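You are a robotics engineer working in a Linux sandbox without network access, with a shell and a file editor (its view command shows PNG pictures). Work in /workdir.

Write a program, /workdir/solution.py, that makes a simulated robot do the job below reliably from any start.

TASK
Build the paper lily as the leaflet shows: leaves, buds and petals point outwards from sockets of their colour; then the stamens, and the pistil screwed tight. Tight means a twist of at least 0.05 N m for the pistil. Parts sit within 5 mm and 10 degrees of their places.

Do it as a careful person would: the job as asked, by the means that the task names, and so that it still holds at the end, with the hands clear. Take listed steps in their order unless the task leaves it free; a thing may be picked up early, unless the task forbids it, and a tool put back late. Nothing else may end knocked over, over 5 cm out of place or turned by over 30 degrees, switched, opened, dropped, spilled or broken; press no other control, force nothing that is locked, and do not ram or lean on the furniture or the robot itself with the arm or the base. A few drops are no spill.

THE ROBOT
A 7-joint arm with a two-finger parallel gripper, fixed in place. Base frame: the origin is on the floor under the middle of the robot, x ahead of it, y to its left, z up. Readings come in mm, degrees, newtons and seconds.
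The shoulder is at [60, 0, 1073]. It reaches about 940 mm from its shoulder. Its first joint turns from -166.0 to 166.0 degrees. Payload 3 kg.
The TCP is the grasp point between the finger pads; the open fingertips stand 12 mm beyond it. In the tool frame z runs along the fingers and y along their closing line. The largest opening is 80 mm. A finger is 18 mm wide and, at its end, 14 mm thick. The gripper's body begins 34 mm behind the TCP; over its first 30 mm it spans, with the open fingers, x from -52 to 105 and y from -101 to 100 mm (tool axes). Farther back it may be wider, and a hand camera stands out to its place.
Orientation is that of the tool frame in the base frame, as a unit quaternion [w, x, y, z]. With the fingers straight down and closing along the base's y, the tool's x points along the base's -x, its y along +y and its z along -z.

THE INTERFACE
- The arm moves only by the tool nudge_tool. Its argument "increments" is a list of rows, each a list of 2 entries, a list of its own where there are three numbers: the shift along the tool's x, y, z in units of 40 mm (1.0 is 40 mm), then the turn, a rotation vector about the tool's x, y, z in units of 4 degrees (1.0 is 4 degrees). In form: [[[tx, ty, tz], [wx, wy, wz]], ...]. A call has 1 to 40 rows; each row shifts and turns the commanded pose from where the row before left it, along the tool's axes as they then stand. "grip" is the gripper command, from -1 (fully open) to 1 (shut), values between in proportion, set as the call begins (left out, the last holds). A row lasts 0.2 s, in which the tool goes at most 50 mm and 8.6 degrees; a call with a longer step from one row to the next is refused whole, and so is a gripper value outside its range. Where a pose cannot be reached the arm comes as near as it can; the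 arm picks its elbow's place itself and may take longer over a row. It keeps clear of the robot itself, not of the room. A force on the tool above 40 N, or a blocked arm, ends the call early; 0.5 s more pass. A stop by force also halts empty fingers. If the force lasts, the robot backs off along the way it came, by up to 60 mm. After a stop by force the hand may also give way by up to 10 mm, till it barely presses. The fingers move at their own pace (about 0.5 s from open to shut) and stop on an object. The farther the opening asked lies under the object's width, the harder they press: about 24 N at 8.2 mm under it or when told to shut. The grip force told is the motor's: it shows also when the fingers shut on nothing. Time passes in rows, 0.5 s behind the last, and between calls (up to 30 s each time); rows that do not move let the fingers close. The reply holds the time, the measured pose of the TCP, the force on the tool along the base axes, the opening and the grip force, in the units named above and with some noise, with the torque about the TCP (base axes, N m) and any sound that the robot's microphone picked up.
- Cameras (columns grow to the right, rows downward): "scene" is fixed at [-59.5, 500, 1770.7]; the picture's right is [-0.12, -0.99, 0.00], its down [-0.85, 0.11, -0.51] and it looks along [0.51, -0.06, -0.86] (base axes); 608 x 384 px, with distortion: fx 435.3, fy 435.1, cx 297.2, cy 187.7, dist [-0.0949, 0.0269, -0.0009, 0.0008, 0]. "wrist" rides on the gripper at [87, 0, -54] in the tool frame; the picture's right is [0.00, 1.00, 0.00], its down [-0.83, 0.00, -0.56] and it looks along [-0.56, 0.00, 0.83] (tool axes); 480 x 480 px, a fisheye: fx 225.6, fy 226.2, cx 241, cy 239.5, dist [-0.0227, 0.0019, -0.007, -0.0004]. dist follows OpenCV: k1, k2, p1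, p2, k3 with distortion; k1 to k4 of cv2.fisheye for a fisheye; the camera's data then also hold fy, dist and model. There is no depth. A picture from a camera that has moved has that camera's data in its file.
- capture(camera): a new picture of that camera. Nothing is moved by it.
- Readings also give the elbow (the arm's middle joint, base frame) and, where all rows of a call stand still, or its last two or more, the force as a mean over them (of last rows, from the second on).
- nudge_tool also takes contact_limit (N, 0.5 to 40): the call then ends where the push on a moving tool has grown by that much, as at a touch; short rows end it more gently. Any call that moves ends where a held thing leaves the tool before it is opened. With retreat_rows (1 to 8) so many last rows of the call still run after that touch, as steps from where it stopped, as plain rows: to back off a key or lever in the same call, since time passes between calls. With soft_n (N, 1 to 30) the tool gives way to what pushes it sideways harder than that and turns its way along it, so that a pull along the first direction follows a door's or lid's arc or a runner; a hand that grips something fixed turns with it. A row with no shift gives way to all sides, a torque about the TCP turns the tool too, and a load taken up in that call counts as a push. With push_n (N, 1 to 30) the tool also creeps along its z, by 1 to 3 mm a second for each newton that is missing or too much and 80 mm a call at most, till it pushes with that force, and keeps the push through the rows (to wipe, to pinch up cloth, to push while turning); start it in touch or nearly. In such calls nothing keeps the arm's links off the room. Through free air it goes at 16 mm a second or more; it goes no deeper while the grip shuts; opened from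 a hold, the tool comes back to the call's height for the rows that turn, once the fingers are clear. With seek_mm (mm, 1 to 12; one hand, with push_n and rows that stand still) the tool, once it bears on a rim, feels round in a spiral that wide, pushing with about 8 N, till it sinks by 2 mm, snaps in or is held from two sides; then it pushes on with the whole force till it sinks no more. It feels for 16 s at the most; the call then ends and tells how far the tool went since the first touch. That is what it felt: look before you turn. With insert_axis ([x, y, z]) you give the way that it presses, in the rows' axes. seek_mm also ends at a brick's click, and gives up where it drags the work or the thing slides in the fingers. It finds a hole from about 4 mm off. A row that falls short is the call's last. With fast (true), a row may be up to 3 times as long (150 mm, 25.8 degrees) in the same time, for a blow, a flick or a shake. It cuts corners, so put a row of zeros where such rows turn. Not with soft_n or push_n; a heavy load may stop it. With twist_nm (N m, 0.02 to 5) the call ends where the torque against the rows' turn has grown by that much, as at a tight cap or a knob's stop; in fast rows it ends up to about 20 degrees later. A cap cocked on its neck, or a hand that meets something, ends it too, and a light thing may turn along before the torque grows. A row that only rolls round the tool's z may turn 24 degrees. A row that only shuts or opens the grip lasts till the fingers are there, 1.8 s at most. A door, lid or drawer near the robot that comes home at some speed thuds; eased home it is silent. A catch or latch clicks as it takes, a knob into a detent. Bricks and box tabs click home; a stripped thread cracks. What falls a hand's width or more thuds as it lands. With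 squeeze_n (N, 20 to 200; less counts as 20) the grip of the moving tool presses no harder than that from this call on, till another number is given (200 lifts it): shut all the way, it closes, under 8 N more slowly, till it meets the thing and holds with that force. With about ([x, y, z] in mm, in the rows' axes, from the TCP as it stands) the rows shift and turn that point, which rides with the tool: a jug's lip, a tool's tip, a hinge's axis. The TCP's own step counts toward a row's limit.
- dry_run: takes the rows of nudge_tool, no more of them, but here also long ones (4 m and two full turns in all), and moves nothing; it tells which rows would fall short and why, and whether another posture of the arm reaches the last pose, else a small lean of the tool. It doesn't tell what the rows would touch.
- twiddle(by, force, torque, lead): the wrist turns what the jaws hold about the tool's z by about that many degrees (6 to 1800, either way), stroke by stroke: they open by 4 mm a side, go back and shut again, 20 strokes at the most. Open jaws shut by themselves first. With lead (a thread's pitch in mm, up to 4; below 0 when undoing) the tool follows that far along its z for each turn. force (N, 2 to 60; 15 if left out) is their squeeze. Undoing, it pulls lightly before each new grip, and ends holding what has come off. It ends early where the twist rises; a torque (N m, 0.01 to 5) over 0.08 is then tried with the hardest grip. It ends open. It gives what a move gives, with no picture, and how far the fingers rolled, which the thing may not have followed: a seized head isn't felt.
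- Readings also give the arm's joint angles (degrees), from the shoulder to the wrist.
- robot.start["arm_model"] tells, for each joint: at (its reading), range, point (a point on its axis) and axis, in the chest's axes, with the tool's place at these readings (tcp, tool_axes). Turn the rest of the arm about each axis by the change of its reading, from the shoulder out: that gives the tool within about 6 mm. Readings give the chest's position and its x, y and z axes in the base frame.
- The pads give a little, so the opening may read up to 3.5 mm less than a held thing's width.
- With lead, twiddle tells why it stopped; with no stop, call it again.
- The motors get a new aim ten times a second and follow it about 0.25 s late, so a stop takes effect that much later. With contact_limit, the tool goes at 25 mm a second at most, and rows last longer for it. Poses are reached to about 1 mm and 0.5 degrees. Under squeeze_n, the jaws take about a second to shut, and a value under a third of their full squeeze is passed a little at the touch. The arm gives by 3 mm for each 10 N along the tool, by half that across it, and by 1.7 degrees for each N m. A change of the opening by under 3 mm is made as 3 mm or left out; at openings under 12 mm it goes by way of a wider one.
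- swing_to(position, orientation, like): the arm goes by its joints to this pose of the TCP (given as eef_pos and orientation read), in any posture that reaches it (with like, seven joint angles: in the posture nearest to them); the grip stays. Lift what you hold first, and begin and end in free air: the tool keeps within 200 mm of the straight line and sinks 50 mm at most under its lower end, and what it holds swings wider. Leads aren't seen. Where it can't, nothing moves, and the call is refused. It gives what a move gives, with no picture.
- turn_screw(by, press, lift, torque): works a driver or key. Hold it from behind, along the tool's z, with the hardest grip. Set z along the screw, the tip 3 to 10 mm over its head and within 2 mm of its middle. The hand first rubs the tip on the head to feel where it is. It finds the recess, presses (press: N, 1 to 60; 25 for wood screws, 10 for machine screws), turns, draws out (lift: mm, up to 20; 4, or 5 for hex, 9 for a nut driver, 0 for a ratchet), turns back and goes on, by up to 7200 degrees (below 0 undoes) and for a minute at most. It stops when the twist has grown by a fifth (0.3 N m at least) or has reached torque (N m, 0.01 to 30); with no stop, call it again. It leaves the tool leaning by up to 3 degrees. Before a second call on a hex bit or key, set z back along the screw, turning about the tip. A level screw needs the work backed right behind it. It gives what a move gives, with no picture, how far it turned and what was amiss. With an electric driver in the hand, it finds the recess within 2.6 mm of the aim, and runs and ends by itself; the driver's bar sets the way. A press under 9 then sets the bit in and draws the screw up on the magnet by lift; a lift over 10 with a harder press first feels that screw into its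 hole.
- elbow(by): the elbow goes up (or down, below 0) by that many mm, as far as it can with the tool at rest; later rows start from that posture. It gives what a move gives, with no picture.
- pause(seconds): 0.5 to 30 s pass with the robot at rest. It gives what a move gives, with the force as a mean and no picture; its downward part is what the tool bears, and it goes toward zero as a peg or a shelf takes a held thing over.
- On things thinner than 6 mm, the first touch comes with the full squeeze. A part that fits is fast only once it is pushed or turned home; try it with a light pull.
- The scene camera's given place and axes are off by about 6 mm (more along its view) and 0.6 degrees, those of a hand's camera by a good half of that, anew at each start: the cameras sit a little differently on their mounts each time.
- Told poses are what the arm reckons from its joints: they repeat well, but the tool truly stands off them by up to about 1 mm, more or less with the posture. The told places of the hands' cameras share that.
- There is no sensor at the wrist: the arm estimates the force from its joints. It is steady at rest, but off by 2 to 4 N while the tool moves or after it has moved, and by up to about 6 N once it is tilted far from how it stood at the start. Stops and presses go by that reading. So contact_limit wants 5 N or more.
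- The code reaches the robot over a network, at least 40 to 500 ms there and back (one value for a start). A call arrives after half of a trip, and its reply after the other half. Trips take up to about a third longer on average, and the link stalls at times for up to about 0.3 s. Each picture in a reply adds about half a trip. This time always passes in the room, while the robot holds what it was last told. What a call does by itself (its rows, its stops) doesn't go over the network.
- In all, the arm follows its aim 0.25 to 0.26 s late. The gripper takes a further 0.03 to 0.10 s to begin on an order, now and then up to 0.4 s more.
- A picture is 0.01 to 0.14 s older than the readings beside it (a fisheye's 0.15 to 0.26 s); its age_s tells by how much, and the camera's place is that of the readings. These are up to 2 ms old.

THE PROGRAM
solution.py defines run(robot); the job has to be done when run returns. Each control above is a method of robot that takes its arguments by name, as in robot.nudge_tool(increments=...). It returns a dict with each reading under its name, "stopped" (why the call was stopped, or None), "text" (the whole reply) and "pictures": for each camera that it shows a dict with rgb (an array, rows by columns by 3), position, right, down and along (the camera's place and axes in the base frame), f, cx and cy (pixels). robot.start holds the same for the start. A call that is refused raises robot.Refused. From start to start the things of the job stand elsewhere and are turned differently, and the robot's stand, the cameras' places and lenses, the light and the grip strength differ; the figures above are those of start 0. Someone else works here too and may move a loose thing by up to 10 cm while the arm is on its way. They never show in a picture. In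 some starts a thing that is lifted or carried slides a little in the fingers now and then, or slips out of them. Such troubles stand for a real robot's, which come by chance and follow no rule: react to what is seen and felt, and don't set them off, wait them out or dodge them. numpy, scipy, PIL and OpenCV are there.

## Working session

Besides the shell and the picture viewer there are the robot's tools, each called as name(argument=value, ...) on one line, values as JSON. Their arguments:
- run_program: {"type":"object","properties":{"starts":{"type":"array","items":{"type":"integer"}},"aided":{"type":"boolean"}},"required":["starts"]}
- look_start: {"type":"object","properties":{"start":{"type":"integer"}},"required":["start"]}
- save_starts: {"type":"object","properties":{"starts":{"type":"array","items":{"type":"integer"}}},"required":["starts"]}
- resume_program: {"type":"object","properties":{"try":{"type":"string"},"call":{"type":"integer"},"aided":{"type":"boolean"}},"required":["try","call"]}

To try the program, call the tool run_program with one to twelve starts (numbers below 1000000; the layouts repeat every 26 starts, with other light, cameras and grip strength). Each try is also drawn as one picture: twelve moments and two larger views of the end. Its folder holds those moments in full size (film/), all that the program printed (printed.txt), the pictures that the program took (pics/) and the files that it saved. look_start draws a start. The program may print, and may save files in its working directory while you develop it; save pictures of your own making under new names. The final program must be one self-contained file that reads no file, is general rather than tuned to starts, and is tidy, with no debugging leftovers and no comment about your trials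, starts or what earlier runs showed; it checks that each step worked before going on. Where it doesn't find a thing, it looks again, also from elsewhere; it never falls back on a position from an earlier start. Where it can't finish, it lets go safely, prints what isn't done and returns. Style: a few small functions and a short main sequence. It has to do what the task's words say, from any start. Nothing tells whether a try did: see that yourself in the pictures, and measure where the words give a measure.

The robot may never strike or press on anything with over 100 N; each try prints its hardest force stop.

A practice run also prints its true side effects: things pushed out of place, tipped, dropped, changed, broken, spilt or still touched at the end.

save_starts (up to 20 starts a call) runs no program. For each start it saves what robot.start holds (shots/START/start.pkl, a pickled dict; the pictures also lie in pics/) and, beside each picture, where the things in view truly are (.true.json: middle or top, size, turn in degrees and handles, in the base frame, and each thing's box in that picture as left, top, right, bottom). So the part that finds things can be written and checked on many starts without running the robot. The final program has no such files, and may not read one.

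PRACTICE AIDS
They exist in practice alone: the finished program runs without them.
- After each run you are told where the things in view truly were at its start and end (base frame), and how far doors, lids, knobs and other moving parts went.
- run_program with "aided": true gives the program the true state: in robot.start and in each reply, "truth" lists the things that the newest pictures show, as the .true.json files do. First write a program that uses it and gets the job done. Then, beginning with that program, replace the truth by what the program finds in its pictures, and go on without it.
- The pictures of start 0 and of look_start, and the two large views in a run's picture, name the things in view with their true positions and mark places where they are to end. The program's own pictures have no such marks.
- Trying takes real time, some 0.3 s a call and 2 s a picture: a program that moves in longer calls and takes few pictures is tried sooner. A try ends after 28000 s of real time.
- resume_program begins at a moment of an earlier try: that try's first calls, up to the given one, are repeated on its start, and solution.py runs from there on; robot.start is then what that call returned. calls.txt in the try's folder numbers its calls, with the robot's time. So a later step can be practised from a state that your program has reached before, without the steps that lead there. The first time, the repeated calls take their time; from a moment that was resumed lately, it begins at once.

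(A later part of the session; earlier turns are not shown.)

run_program(starts=[0], aided=true)

```text
start 0: the program ran to its end; ended at 151 s after 97 calls; force stops 0; side effects: none; picture: runs/003_start0/film.png
truly, at the start (base frame, mm): flower stand middle [544.0, 403.0, 809.0], turned -45.0 degrees; paper leaf middle [432.0, 698.0, 745.0], turned 75.0 degrees; paper leaf middle [264.0, 546.0, 767.0], turned 45.0 degrees; paper leaf middle [364.0, 376.0, 745.0], turned -79.0 degrees; paper bud middle [645.0, 468.0, 747.0], turned 41.0 degrees; paper bud middle [895.0, -4.0, 747.0], turned 176.0 degrees; pink petal middle [263.0, 421.0, 749.0], turned 47.0 degrees; pink petal middle [347.0, 767.0, 745.0], turned -159.0 degrees; pink petal middle [476.0, 578.0, 745.0], turned 139.0 degrees; red petal middle [726.0, 250.0, 751.0], turned -110.0 degrees; red petal middle [908.0, 273.0, 746.0], turned 2.0 degrees; red petal middle [826.0, 135.0, 751.0], turned 98.0 degrees; stamen ring middle [489.0, 275.0, 766.0], turned 25.0 degrees; pistil middle [663.0, 140.0, 783.0], turned -138.0 degrees; peg board middle [707.0, 158.0, 750.0], turned -48.0 degrees
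truly, at the end (base frame, mm): flower stand middle [544.0, 403.0, 809.0], turned -45.0 degrees; paper leaf middle [432.0, 698.0, 745.0], turned 75.0 degrees; paper leaf middle [264.0, 546.0, 767.0], turned 45.0 degrees; paper leaf middle [364.0, 376.0, 745.0], turned -79.0 degrees; paper bud middle [645.0, 468.0, 747.0], turned 41.0 degrees; paper bud middle [895.0, -4.0, 747.0], turned 176.0 degrees; pink petal middle [263.0, 421.0, 749.0], turned 47.0 degrees; pink petal middle [347.0, 767.0, 745.0], turned -159.0 degrees; pink petal middle [476.0, 578.0, 745.0], turned 139.0 degrees; red petal middle [726.0, 250.0, 751.0], turned -110.0 degrees; red petal middle [908.0, 273.0, 746.0], turned 2.0 degrees; red petal middle [826.0, 135.0, 751.0], turned 98.0 degrees; stamen ring middle [489.0, 275.0, 766.0], turned 25.0 degrees; pistil middle [663.0, 140.0, 783.0], turned -138.0 degrees; peg board middle [283.0, 566.0, 750.0], turned -45.0 degrees
544. 403. 870.] 215 0 [551. 408. 932.] [551.7, 407.1, 932.3] [42.3, 24.3, -2.9, 106.5, 1.7, 49.2, 3.5] []
[544. 403. 870.] 155 0 [552. 399. 932.] [551.5, 398.8, 932.3] [77.9, 30.9, -43.1, 106.8, 26.0, 52.4, 47.6] []
[544. 403. 870.] 275 0 [543. 411. 932.] [542.6, 411.8, 931.7] [31.6, 24.0, 9.5, 107.4, -4.8, 48.9, -51.5] []
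[544, 403, 880] 215 -30 [576. 425. 924.] [575.8, 424.3, 924.9] [40.1, 54.6, -2.4, 53.5, 3.4, 102.2, 2.7] []
[544, 403, 770] 215 0 [477. 356. 964.] [477.6, 356.1, 964.7] [42.4, 7.7, -2.0, 125.7, 0.6, 46.3, 5.1] []
[670, 690, 880] 225 30 [ 532.  552. 1020.] [532.3, 552.3, 1021.2] [52.0, 22.4, -2.7, 106.5, -3.6, 21.2, 7.9] []
[353, 425, 745] 190 0 [369. 428. 794.] [368.5, 427.4, 794.2] [52.5, 25.9, 1.5, 130.6, -0.8, 24.0, 44.7] []
[353, 425, 745] 270 0 [353. 442. 794.] [353.3, 442.8, 794.5] [53.5, 26.2, 2.7, 130.2, -2.4, 23.7, -32.1] []
[353, 425, 745] 110 0 [359. 409. 794.] [357.7, 409.6, 794.6] [-69.5, -39.9, 128.4, 130.5, 57.4, 37.1, 85.4] []
[510, 548, 745] 190 0 [526. 551. 794.] [525.7, 550.5, 795.0] [32.4, 54.2, 22.5, 81.3, -24.0, 49.4, 52.5] []
[510, 548, 745] 270 0 [510. 565. 794.] [510.4, 565.4, 795.8] [32.7, 54.9, 24.4, 80.8, -26.2, 49.9, -25.0] []
[510, 548, 745] 110 0 [516. 532. 794.] [514.7, 531.9, 794.7] [64.5, 49.6, -18.0, 88.5, 19.6, 45.4, 108.5] []
[489, 275, 765] 190 0 [492. 275. 835.] [490.8, 275.2, 834.6] [33.3, 18.2, -0.7, 135.0, 0.4, 27.0, 22.3] []
[489, 275, 765] 270 0 [489. 278. 835.] [489.8, 278.8, 835.1] [34.3, 18.2, -1.2, 135.0, 1.4, 26.8, -58.0] []
[489, 275, 765] 110 0 [490. 272. 835.] [489.5, 272.4, 835.6] [-71.0, -65.3, 102.9, 129.1, 77.5, 65.1, 55.6] []
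[663, 140, 790] 190 0 [666. 140. 860.] [666.2, 139.3, 860.9] [-12.1, 31.9, 26.2, 110.8, -20.5, 41.7, 16.2] []
[663, 140, 790] 270 0 [663. 143. 860.] [662.8, 144.2, 860.5] [-17.7, 33.6, 32.8, 110.8, -25.8, 42.9, -59.8] []
[663, 140, 790] 110 0 [664. 137. 860.] [663.1, 137.7, 860.3] [27.8, 29.5, -15.5, 112.0, 12.2, 40.0, 74.9] []
[738, 285, 745] 190 0 [752. 287. 799.] [752.0, 287.3, 799.4] [12.0, 57.6, 15.2, 71.7, -16.4, 52.7, 20.4] []
[738, 285, 745] 130 0 [747. 274. 799.] [746.9, 275.7, 799.2] [32.3, 55.6, -14.4, 75.2, 15.6, 51.1, 64.1] []
[235, 515, 760] 190 0 [246. 517. 818.] [247.4, 517.2, 817.9] [66.9, 25.0, 3.0, 126.8, -2.7, 28.4, 61.8] []
[235, 515, 760] 270 0 [235. 526. 818.] [234.2, 527.5, 817.6] [61.8, 26.0, 9.3, 125.7, -8.7, 28.7, -12.2] []
[235, 515, 760] 130 0 [242. 506. 818.] [243.0, 505.9, 817.7] [-61.8, -34.5, 134.5, 126.7, 43.3, 35.7, 90.8] []
```

```bash
cd /workdir; ls runs/003_start0 runs/003_start0/pics | head -30; head -c 1500 runs/003_start0/printed.txt | tail -c 300; grep -n -A14 '^clock' runs/003_start0/printed.txt | head -30; head -8 runs/003_start0/calls.txt | cut -c1-250
cat > dev/mont.py <<'E'
import sys,cv2,numpy as np,glob
def mont(files,out,crop=None,scale=1,cols=3,labels=None):
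    ims=[]
    for i,f in enumerate(files):
        im=cv2.imread(f) if isinstance(f,str) else f
        if crop: im=im[crop[1]:crop[3],crop[0]:crop[2]]
        im=cv2.resize(im,None,fx=scale,fy=scale,interpolation=cv2.INTER_CUBIC)
        lab=labels[i] if labels else (f.split('/')[-1][:3] if isinstance(f,str) else str(i))
        cv2.putText(im,lab,(4,16),0,0.5,(0,0,255),1)
        ims.append(im)
    h=max(i.shape[0] for i in ims); w=max(i.shape[1] for i in ims)
    ims=[cv2.copyMakeBorder(i,0,h-i.shape[0],0,w-i.shape[1],cv2.BORDER_CONSTANT) for i in ims]
    while len(ims)%cols: ims.append(np.zeros_like(ims[0]))
    cv2.imwrite(out,np.vstack([np.hstack(ims[r:r+cols]) for r in range(0,len(ims),cols)]))
E
python3 - <<'E'
import sys; sys.path.insert(0,'dev')
from mont import *
f=sorted(glob.glob('runs/003_start0/pics/*wrist.png')); print(len(f),f[:3])
mont(f[1:7],'tmp/a.png',crop=(130,130,350,380),scale=2.6)
E
```

```text
runs/003_start0:
calls.txt
film
film.png
pics
printed.txt
solution.py

runs/003_start0/pics:
000_scene.json
000_scene.png
000_wrist.json
000_wrist.png
004_wrist.json
004_wrist.png
009_wrist.json
009_wrist.png
014_wrist.json
014_wrist.png
019_wrist.json
019_wrist.png
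024_wrist.json
024_wrist.png
029_wrist.json
029_wrist.png
034_wrist.json
034_wrist.png
038_wrist.json
038_wrist.png
044_wrist.json
0, 44.0, 40.0], 'yaw': 139.0, 'tilt': 19, 'foot_top_z': [709.0, 780.0]}, {'name': 'red petal', 'centre': [726.0, 250.0, 751.0], 'size': [96.0, 52.0, 52.0], 'yaw': -110.0, 'tilt': 20, 'foot_top_z': [710.0, 791.0]}, {'name': 'red petal', 'centre': [908.0, 273.0, 746.0], 'size': [96.0, 52.0, 52.0], 'ya3:clock: 4.2
4-eef_pos: [537.0, 398.0, 956.1]
5-orientation: [0.001, -0.301, 0.954, 0.001]
6-contact_force: [0.7, -0.1, 1.9]
7-ft_torque: [0.1, 0.08, 0.09]
8-opening: 80.1
9-gripper_force: 0.0
10-joint angles: [40.6, 19.7, -0.8, 109.7, 0.5, 50.6, 4.5]
11-elbow: [201.0, 119.0, 1343.0]
12-joints allow a turn about the tool's z of: [120.0, -250.0]
13-chest position: [-0.1, -0.2, 1072.9]
14-chest axes: [[1.0, 0.0, 0.0], [0.0, 1.0, 0.0], [0.0, 0.0, 1.0]]
15-[544. 403. 870.] 215 0 [551. 408. 932.] [551.7, 407.1, 932.3] [42.3, 24.3, -2.9, 106.5, 1.7, 49.2, 3.5] []
16-[544. 403. 870.] 155 0 [552. 399. 932.] [551.5, 398.8, 932.3] [77.9, 30.9, -43.1, 106.8, 26.0, 52.4, 47.6] []
17-[544. 403. 870.] 275 0 [543. 411. 932.] [542.6, 411.8, 931.7] [31.6, 24.0, 9.5, 107.4, -4.8, 48.9, -51.5] []
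1 0.8 s nudge_tool
2 3.1 s swing_to
3 4.2 s nudge_tool
4 4.4 s capture
5 5.5 s nudge_tool
6 6.6 s swing_to
7 7.7 s nudge_tool
8 7.8 s capture
25 ['runs/003_start0/pics/000_wrist.png', 'runs/003_start0/pics/004_wrist.png', 'runs/003_start0/pics/009_wrist.png']
```

View /workdir/tmp/a.png

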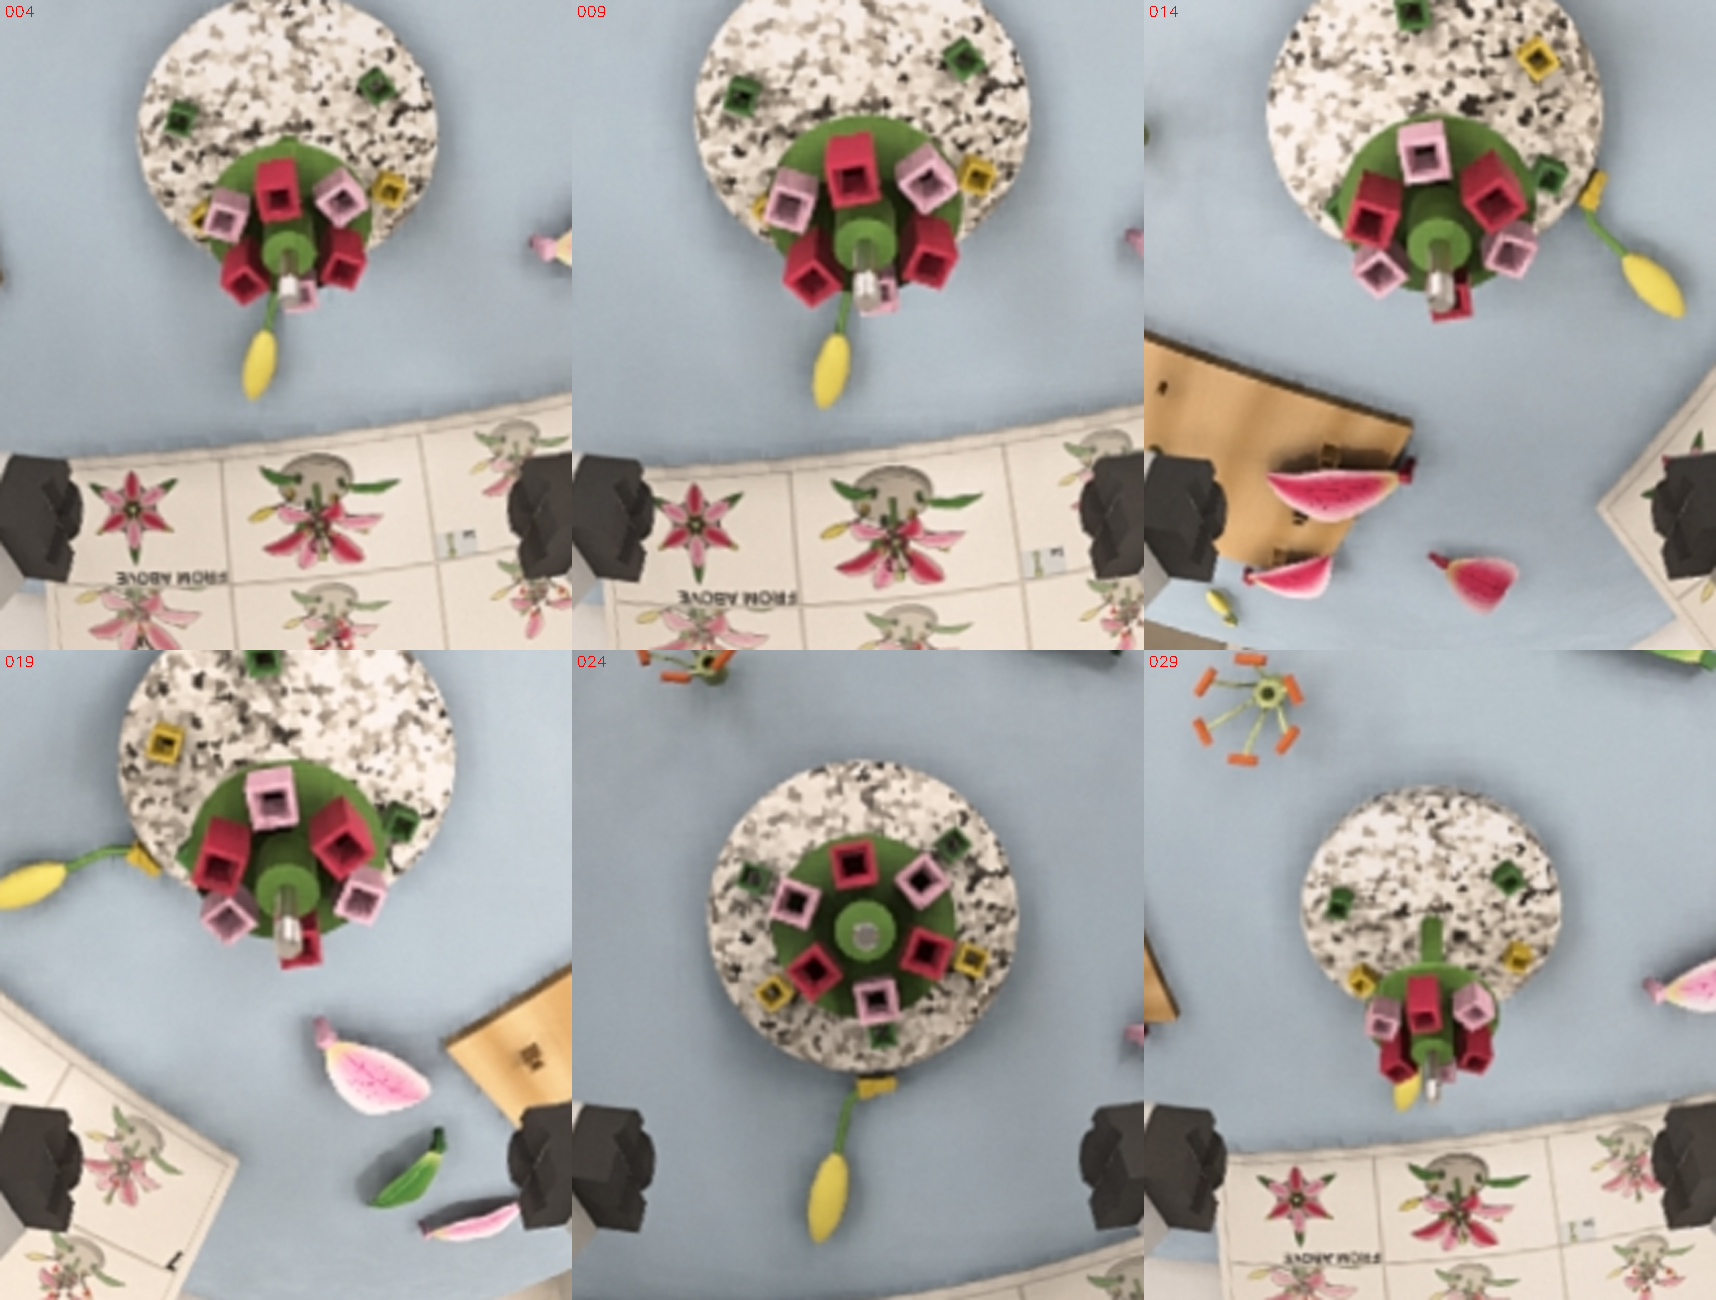

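```bash
cd /workdir; python3 - <<'E'
import sys; sys.path.insert(0,'dev')
from mont import *
f=sorted(glob.glob('runs/003_start0/pics/*wrist.png'))
im=cv2.imread(f[7])[::-1,::-1]
cv2.imwrite('tmp/a.png',cv2.resize(im[120:360,80:400],None,fx=4.5,fy=4.5,interpolation=cv2.INTER_CUBIC))
mont(f[8:14]+f[20:],'tmp/b.png',crop=(190,190,290,290),scale=4.2,cols=4)
mont(f[14:20],'tmp/c.png',crop=(190,180,290,310),scale=4,cols=3)
E
```

```text
(no output)
```

View /workdir/tmp/a.png

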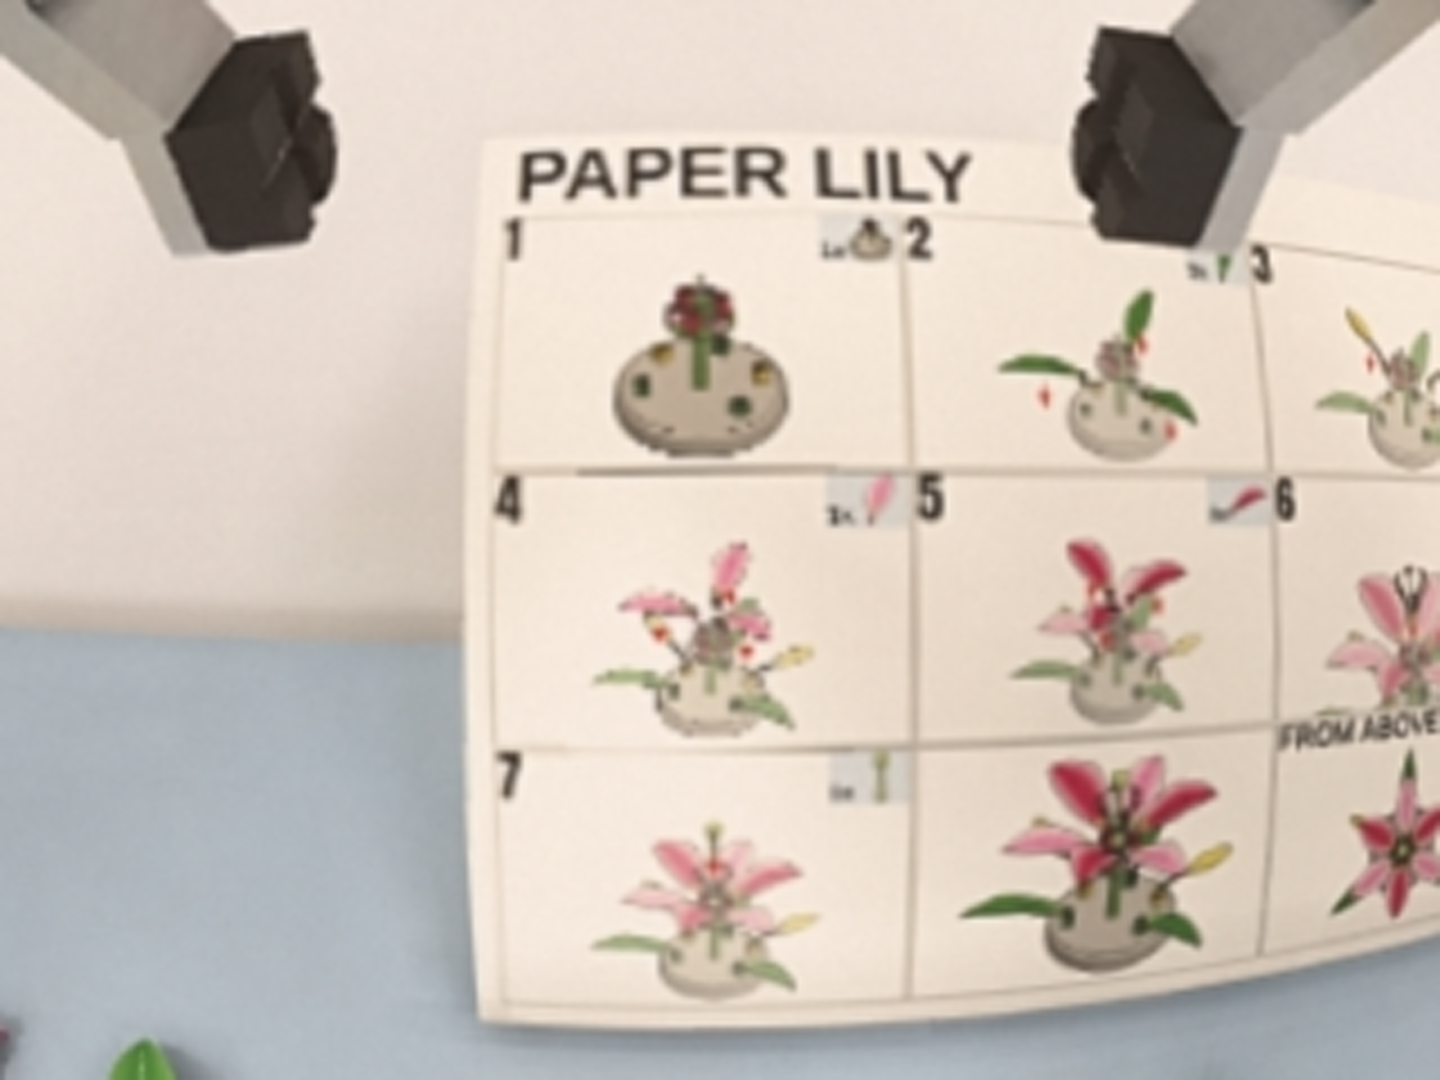

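View /workdir/tmp/b.png

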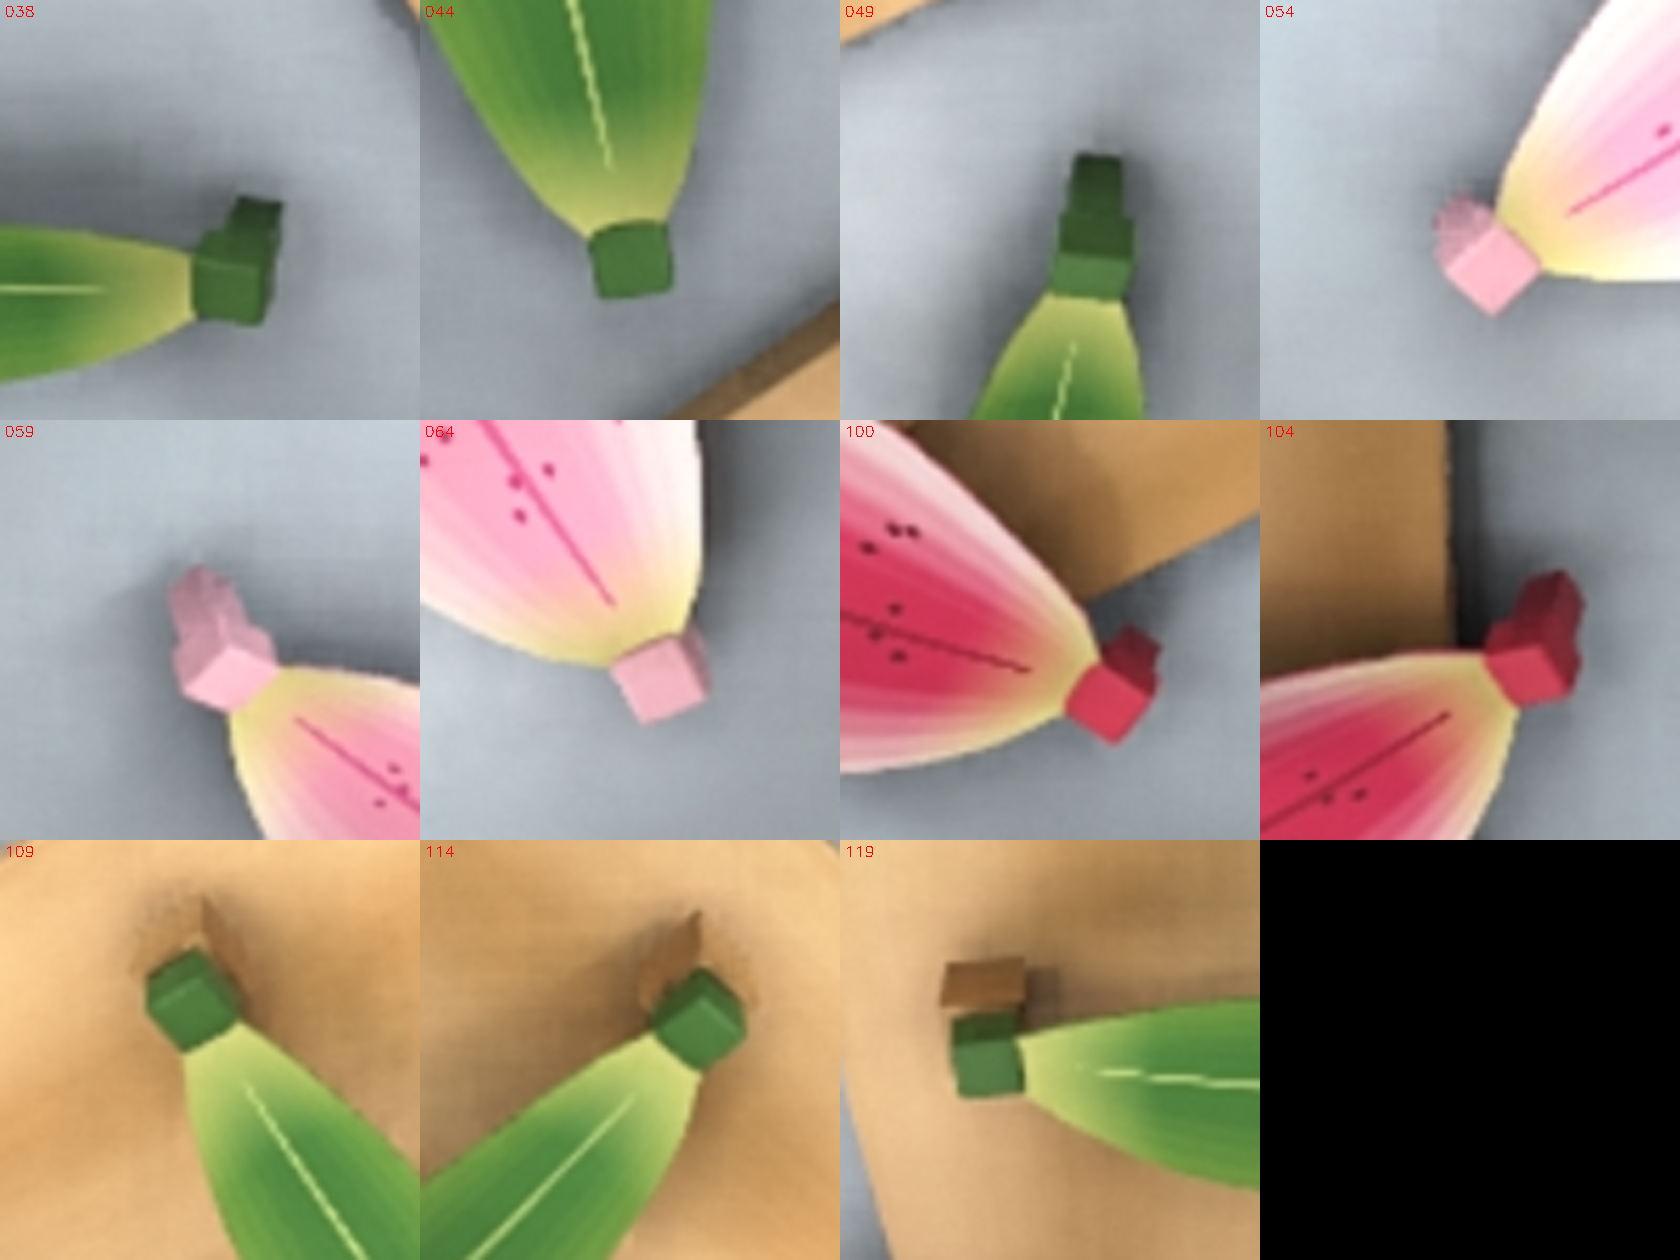

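View /workdir/tmp/c.png

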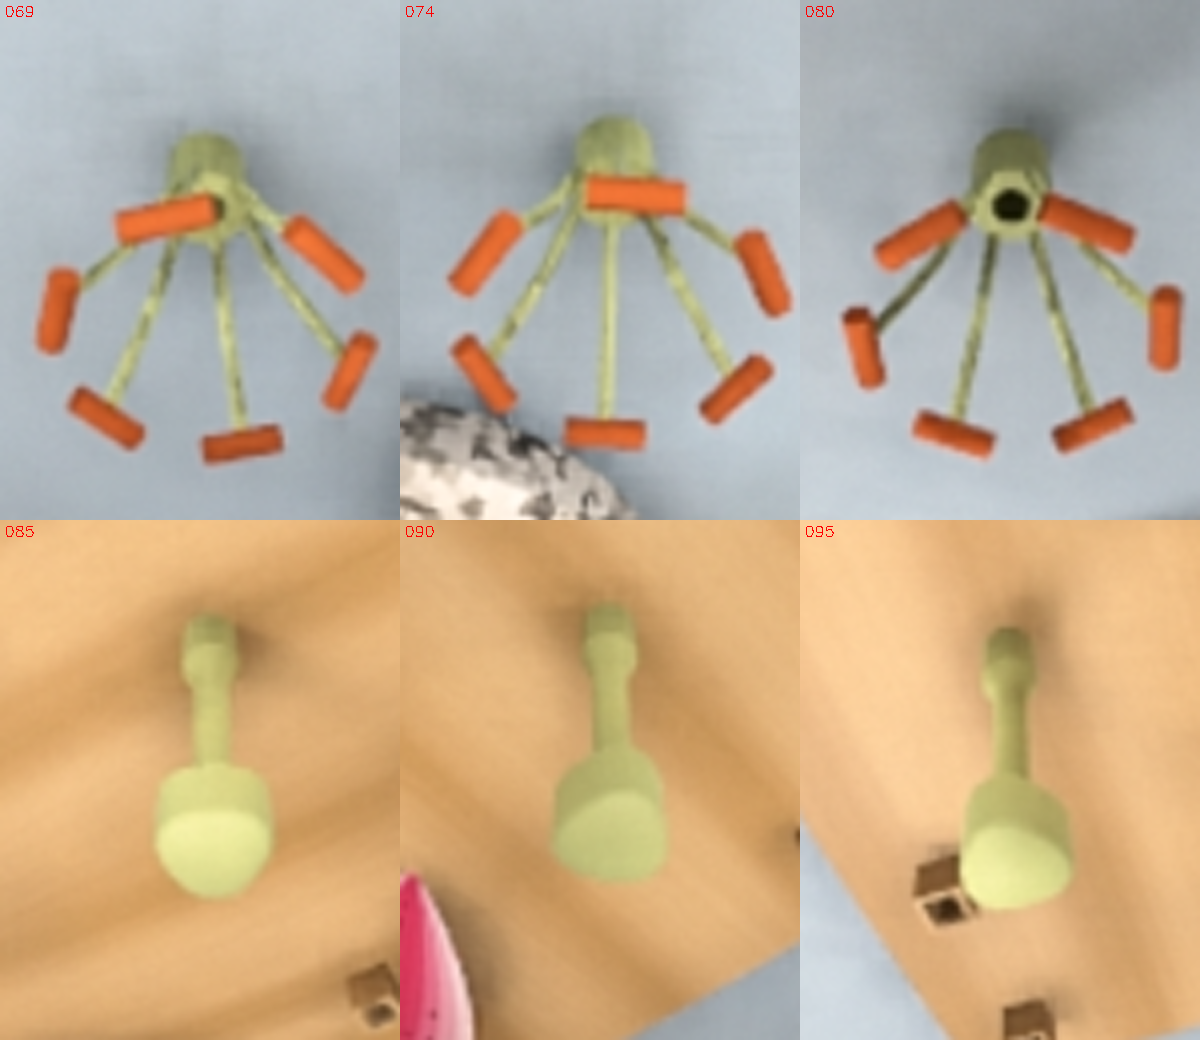

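```bash
cd /workdir; cat > dev/cam.py <<'E'
import numpy as np, cv2, json, glob
from scipy.spatial.transform import Rotation as Rot
from scipy.optimize import least_squares
class Cam:
    def __init__(s,d,img=None):
        s.d=d; s.p0=np.array(d['position'],float)
        R=np.column_stack([d['right'],d['down'],d['along']]); s.R0=Rot.from_matrix(R).as_matrix()
        s.f=np.array([d['f'],d['fy']]); s.c=np.array([d['cx'],d['cy']]); s.k=np.array(d['dist']); s.fish=d['model']=='fisheye'
        s.img=img; s.set(np.zeros(6))
    def set(s,m):
        s.p=s.p0+s.R0@m[:3]; s.R=s.R0@Rot.from_rotvec(np.radians(m[3:6])).as_matrix(); return s
    def proj(s,P):
        q=(np.asarray(P,float)-s.p)@s.R
        if s.fish:
            r=np.hypot(q[...,0],q[...,1])+1e-9; t=np.arctan2(r,q[...,2]); t2=t*t
            k=s.k; td=t*(1+t2*(k[0]+t2*(k[1]+t2*(k[2]+t2*k[3]))))
            return q[...,:2]*(td/r)[...,None]*s.f+s.c
        x=q[...,0]/q[...,2]; y=q[...,1]/q[...,2]; r2=x*x+y*y; k=s.k
        g=1+r2*(k[0]+r2*(k[1]+r2*k[4]))
        return np.stack([x*g+2*k[2]*x*y+k[3]*(r2+2*x*x),y*g+k[2]*(r2+2*y*y)+2*k[3]*x*y],-1)*s.f+s.c
    def rays(s,uv):
        m=(np.asarray(uv,float)-s.c)/s.f
        if s.fish:
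            td=np.hypot(m[...,0],m[...,1])+1e-9; t=td.copy(); k=s.k
            for _ in range(12):
                t2=t*t; t=td/(1+t2*(k[0]+t2*(k[1]+t2*(k[2]+t2*k[3]))))
            q=np.concatenate([m*(np.sin(t)/td)[...,None],np.cos(t)[...,None]],-1)
        else:
            u=cv2.undistortPoints(m.reshape(-1,1,2),np.eye(3),s.k).reshape(m.shape)
            q=np.concatenate([u,np.ones(u.shape[:-1]+(1,))],-1); q/=np.linalg.norm(q,axis=-1,keepdims=True)
        return q@s.R.T
    def onz(s,uv,z):
        d=s.rays(uv); return s.p+d*((z-s.p[2])/d[...,2])[...,None]
def load(f):
    return Cam(json.load(open(f[:-4]+'.json')),cv2.imread(f))
def tri(cams,uvs):
    A=np.zeros((3,3)); b=np.zeros(3)
    for c,u in zip(cams,uvs):
        d=c.rays(np.array(u,float)); M=np.eye(3)-np.outer(d,d); A+=M; b+=M@c.p
    return np.linalg.solve(A,b)
def ba(cams,verbose=True,maxd=450):
    sift=cv2.SIFT_create(contrastThreshold=0.02); F=[]
    for c in cams:
        g=cv2.resize(cv2.cvtColor(c.img,cv2.COLOR_BGR2GRAY),None,fx=2,fy=2,interpolation=cv2.INTER_CUBIC)
        m=np.zeros(g.shape,np.uint8); cv2.circle(m,(480,480),400,255,-1); m[600:]=0
        k,d=sift.detectAndCompute(g,m); F.append(((np.array([x.pt for x in k])-0.25+0.5)/2-0.5,d))
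    M=[]; bf=cv2.BFMatcher()
    for i in range(len(cams)):
        for j in range(i):
            if np.linalg.norm(cams[i].p-cams[j].p)<25: continue
            mm=[(a.queryIdx,a.trainIdx) for a,b in bf.knnMatch(F[i][1],F[j][1],k=2) if a.distance<0.7*b.distance]
            if len(mm)<8: continue
            mm=np.array(mm); M.append((i,j,F[i][0][mm[:,0]],F[j][0][mm[:,1]]))
    def epi(i,j,u,v):
        a=cams[i].rays(u); b=cams[j].rays(v); t=cams[j].p-cams[i].p; n=np.cross(a,b); nn=np.linalg.norm(n,axis=1)+1e-9
        s1=np.einsum('ij,ij->i',np.cross(t,b),n)/nn**2; s2=np.einsum('ij,ij->i',np.cross(t,a),n)/nn**2
        return (n@t)/nn/np.hypot(s1,s2)*225,s1,s2
    M2=[]
    for i,j,u,v in M:
        e,s1,s2=epi(i,j,u,v); ok=(abs(e)<8)&(s1>60)&(s2>60)&(s1<maxd)&(s2<maxd)
        if ok.sum()>=6: M2.append((i,j,u[ok],v[ok]))
    def res(x):
        for k,c in enumerate(cams): c.set(x[:6]+x[6+6*k:12+6*k])
        return np.concatenate([epi(*m)[0]/0.25 for m in M2]+[x[:6]/[4,4,4,.4,.4,.4],(x[6:].reshape(-1,6)/[.2,.2,.2,.04,.04,.04]).ravel()])
    r=least_squares(res,np.zeros(6+6*len(cams)),loss='soft_l1',max_nfev=30); e=res(r.x)
    if verbose:
        C=np.linalg.inv(r.jac.T@r.jac)
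        print('n',sum(len(m[2]) for m in M2),'mount',r.x[:6].round(2),'sd',np.sqrt(np.diag(C))[:6].round(2),'med',np.median(abs(e))*.25)
        print('perview rms',r.x[6:].reshape(-1,6).std(0).round(3))
    return r.x
E
cat > tmp/t.py <<'E'
import sys; sys.path.insert(0,'dev')
from cam import *
f=sorted(glob.glob('runs/003_start0/pics/*wrist.png'))
cams=[load(x) for x in f]
x=ba(cams); np.save('tmp/ba003.npy',x)
print(x[6:].reshape(-1,6).round(2)[:8])
E
time python3 tmp/t.py
```

```text
n 3033 mount [-1.26 -0.    6.6   0.11  0.19  0.02] sd [0.14 0.28 0.37 0.05 0.04 0.04] med 0.1191524355950351
perview rms [0.366 0.188 0.548 0.019 0.052 0.05 ]
[[-0.02 -0.01  0.04  0.   -0.01 -0.01]
 [ 0.11 -0.09  0.07 -0.02  0.04 -0.01]
 [-0.04  0.08 -0.36 -0.03  0.02 -0.02]
 [ 0.03  0.53  0.1   0.02 -0.04  0.01]
 [ 0.44  0.25 -0.07  0.02 -0.01  0.  ]
 [-0.05 -0.03  0.12  0.02  0.01  0.16]
 [ 0.4   0.23 -0.06 -0.06  0.03 -0.  ]
 [ 0.27  0.09 -0.05 -0.02  0.06 -0.  ]]
real	0m50.600s
user	0m56.096s
sys	0m0.743s
```

```bash
cd /workdir; cat > tmp/t.py <<'E'
import sys; sys.path.insert(0,'dev')
from cam import *; from mont import mont
f=sorted(glob.glob('runs/003_start0/pics/*wrist.png'))
cams=[load(x) for x in f]; x=np.load('tmp/ba003.npy')
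for k,c in enumerate(cams): c.set(x[:6]+x[6+6*k:12+6*k])
def px(i,X,Y):
    return np.array([(X-572*(i%3)+.5)/2.6-.5+130,(Y-650*(i//3)+.5)/2.6-.5+130])
def T(name,obs):
    cs=[cams[1+i] for i,_,_ in obs]; u=[px(*o) for o in obs]; P=tri(cs,u)
    d=P-[544,403,0]
    print(name,P.round(1),'r %.1f az %.1f'%(np.hypot(*d[:2]),np.degrees(np.arctan2(d[1],d[0]))),[np.linalg.norm(c.proj(P)-v).round(1) for c,v in zip(cs,u)])
T('red0',[(0,280,198),(1,853,180),(2,1494,203),(3,220,868),(4,853,865)])
T('pink1',[(0,343,204),(1,927,183),(2,1510,256),(3,273,805),(4,923,881)])
T('red1',[(0,343,268),(1,931,267),(3,342,848),(4,927,953)])
T('pink2',[(0,226,220),(1,789,206),(2,1424,159),(3,228,920),(4,795,903)])
T('red2',[(0,244,287),(1,812,284),(2,1373,223),(4,814,972)])
T('stud',[(0,289,293),(1,866,298),(2,1440,302),(3,289,946),(4,865,936)])
T('post',[(0,289,246),(1,865,242),(2,1439,244),(3,288,887),(4,865,931)])
T('g0',[(0,180,122),(1,742,97),(2,1412,15),(4,753,880),(5,1339,906)])
T('g1',[(0,376,88),(1,963,60),(3,263,660),(4,953,845),(5,1508,880)])
T('y0',[(0,390,191),(1,977,178),(3,164,745),(4,971,961),(5,1518,959)])
T('y1',[(2,1538,60),(4,773,994),(5,1361,981)])
T('g2',[(2,1550,178),(3,402,826),(4,883,1036)])
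im=cv2.imread('runs/003_start0/film.png'); print(im.shape)
E
python3 tmp/t.py; ls runs/003_start0/film
```

```text
red0 [545.1 401.1 829.7] r 2.1 az -59.7 [np.float64(8.3), np.float64(10.1), np.float64(23.5), np.float64(25.9), np.float64(23.2)]
pink1 [536.2 406.8 840.3] r 8.7 az 154.3 [np.float64(13.4), np.float64(15.9), np.float64(36.9), np.float64(35.6), np.float64(16.7)]
red1 [536.9 412.6 850.4] r 12.0 az 126.5 [np.float64(8.4), np.float64(11.7), np.float64(32.0), np.float64(11.1)]
pink2 [546.2 392.2 847.7] r 11.0 az -78.3 [np.float64(13.2), np.float64(16.1), np.float64(38.3), np.float64(34.9), np.float64(14.0)]
red2 [550.5 394.4 860.2] r 10.8 az -52.9 [np.float64(7.5), np.float64(8.7), np.float64(32.0), np.float64(15.6)]
stud [544.3 402.4 874.7] r 0.7 az -65.9 [np.float64(1.8), np.float64(0.2), np.float64(2.0), np.float64(0.6), np.float64(0.4)]
post [544.5 402.5 849.3] r 0.7 az -44.1 [np.float64(1.6), np.float64(0.5), np.float64(1.7), np.float64(0.7), np.float64(0.5)]
g0 [538.4 368.1 792.6] r 35.4 az -99.2 [np.float64(16.3), np.float64(17.8), np.float64(70.0), np.float64(19.7), np.float64(14.8)]
g1 [509.4 400.  782.9] r 34.7 az -175.1 [np.float64(16.1), np.float64(18.0), np.float64(70.8), np.float64(16.3), np.float64(15.2)]
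y0 [540.8 431.4 784.6] r 28.6 az 96.3 [np.float64(15.7), np.float64(17.0), np.float64(68.1), np.float64(15.7), np.float64(14.3)]
y1 [563.7 406.9 788.8] r 20.1 az 11.3 [np.float64(57.7), np.float64(28.8), np.float64(21.5)]
g2 [540.4 414.3 848.9] r 11.9 az 107.6 [np.float64(31.8), np.float64(55.7), np.float64(37.4)]
(1000, 1280, 3)
00_0s.png
01_11s.png
02_22s.png
03_38s.png
04_51s.png
05_64s.png
06_78s.png
07_91s.png
08_102s.png
09_123s.png
10_140s.png
11_151s.png
```

View /workdir/runs/003_start0/film.png

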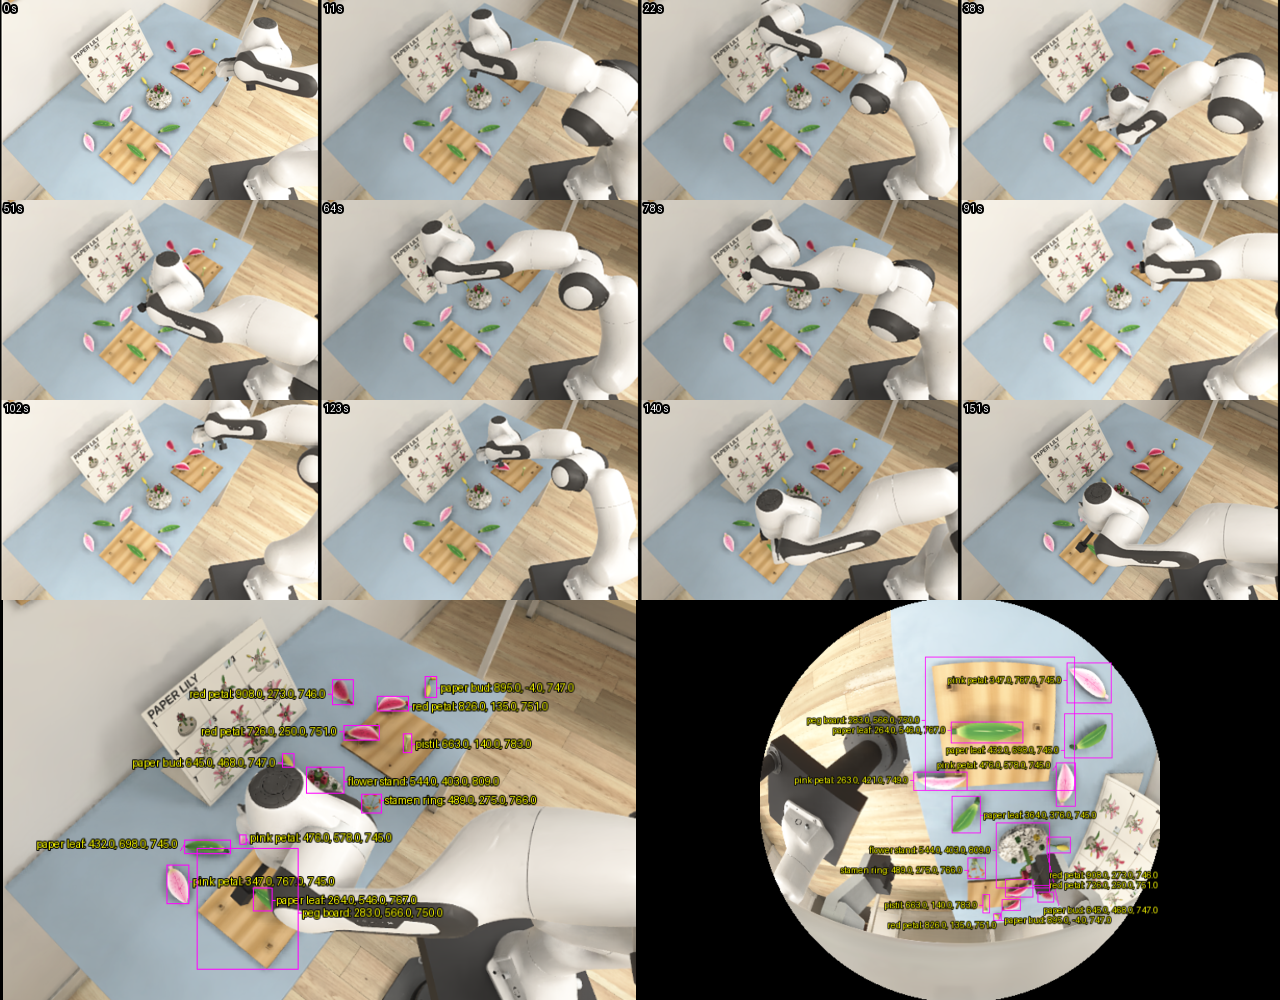

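```bash
cd /workdir; cat > tmp/t.py <<'E'
import sys; sys.path.insert(0,'dev')
from cam import *; from mont import mont
f=sorted(glob.glob('runs/003_start0/pics/*wrist.png'))
cams=[load(x) for x in f]; x=np.load('tmp/ba003.npy')
for k,c in enumerate(cams): c.set(x[:6]+x[6+6*k:12+6*k])
def px(i,X,Y):
    return np.array([(X-572*(i%3)+.5)/2.6-.5+130,(Y-650*(i//3)+.5)/2.6-.5+130])
def T(name,obs):
    cs=[cams[1+i] for i,_,_ in obs]; u=[px(*o) for o in obs]; P=tri(cs,u)
    d=P-[544,403,0]
    print(name,P.round(1),'r %.1f az %.1f'%(np.hypot(*d[:2]),np.degrees(np.arctan2(d[1],d[0]))),[float(np.linalg.norm(c.proj(P)-v).round(1)) for c,v in zip(cs,u)])
T('red0',[(0,280,198),(1,853,180),(3,342,848),(2,1373,223),(4,853,865)])
T('pink1',[(0,343,204),(1,927,183),(2,1424,159),(3,361,903),(4,923,881)])
T('red1',[(0,343,268),(1,931,267),(2,1494,203),(4,927,953)])
T('pink2',[(0,226,220),(1,789,206),(2,1377,275),(3,273,805),(4,795,903)])
T('red2',[(0,244,287),(1,812,284),(3,220,868),(4,814,972)])
T('g0',[(0,180,122),(1,742,97),(3,263,660),(4,753,880),(5,1339,906)])
T('g1',[(0,376,88),(1,963,60),(2,1412,15),(4,953,845),(5,1508,880)])
T('y0',[(0,390,191),(1,977,178),(2,1538,60),(4,971,961),(5,1518,959)])
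T('y1',[(3,164,745),(4,773,994),(5,1361,981)])
T('g2',[(2,1550,178),(4,883,1036)])
E
python3 tmp/t.py
```

```text
red0 [532.  390.1 849.9] r 17.6 az -133.0 [1.0, 0.2, 0.4, 1.2, 0.3]
pink1 [524.1 408.  844.5] r 20.5 az 165.8 [0.5, 1.1, 0.7, 0.3, 0.2]
red1 [539.7 419.9 851.2] r 17.5 az 104.1 [0.8, 0.9, 0.1, 0.3]
pink2 [549.5 382.2 844.6] r 21.5 az -75.1 [0.7, 0.3, 0.8, 0.0, 0.6]
red2 [561.6 397.6 852. ] r 18.4 az -17.1 [0.6, 0.3, 1.3, 0.5]
g0 [557.2 356.4 769.3] r 48.4 az -74.2 [0.6, 0.4, 0.6, 0.4, 0.2]
g1 [498.9 414.7 769.8] r 46.6 az 165.4 [0.2, 0.2, 0.6, 0.5, 0.3]
y0 [532.8 449.3 768.5] r 47.7 az 103.6 [0.4, 0.3, 0.6, 0.3, 0.3]
y1 [591.4 389.9 768.8] r 49.2 az -15.4 [0.7, 0.2, 0.4]
g2 [579.2 436.7 770.5] r 48.7 az 43.8 [0.5, 0.5]
```

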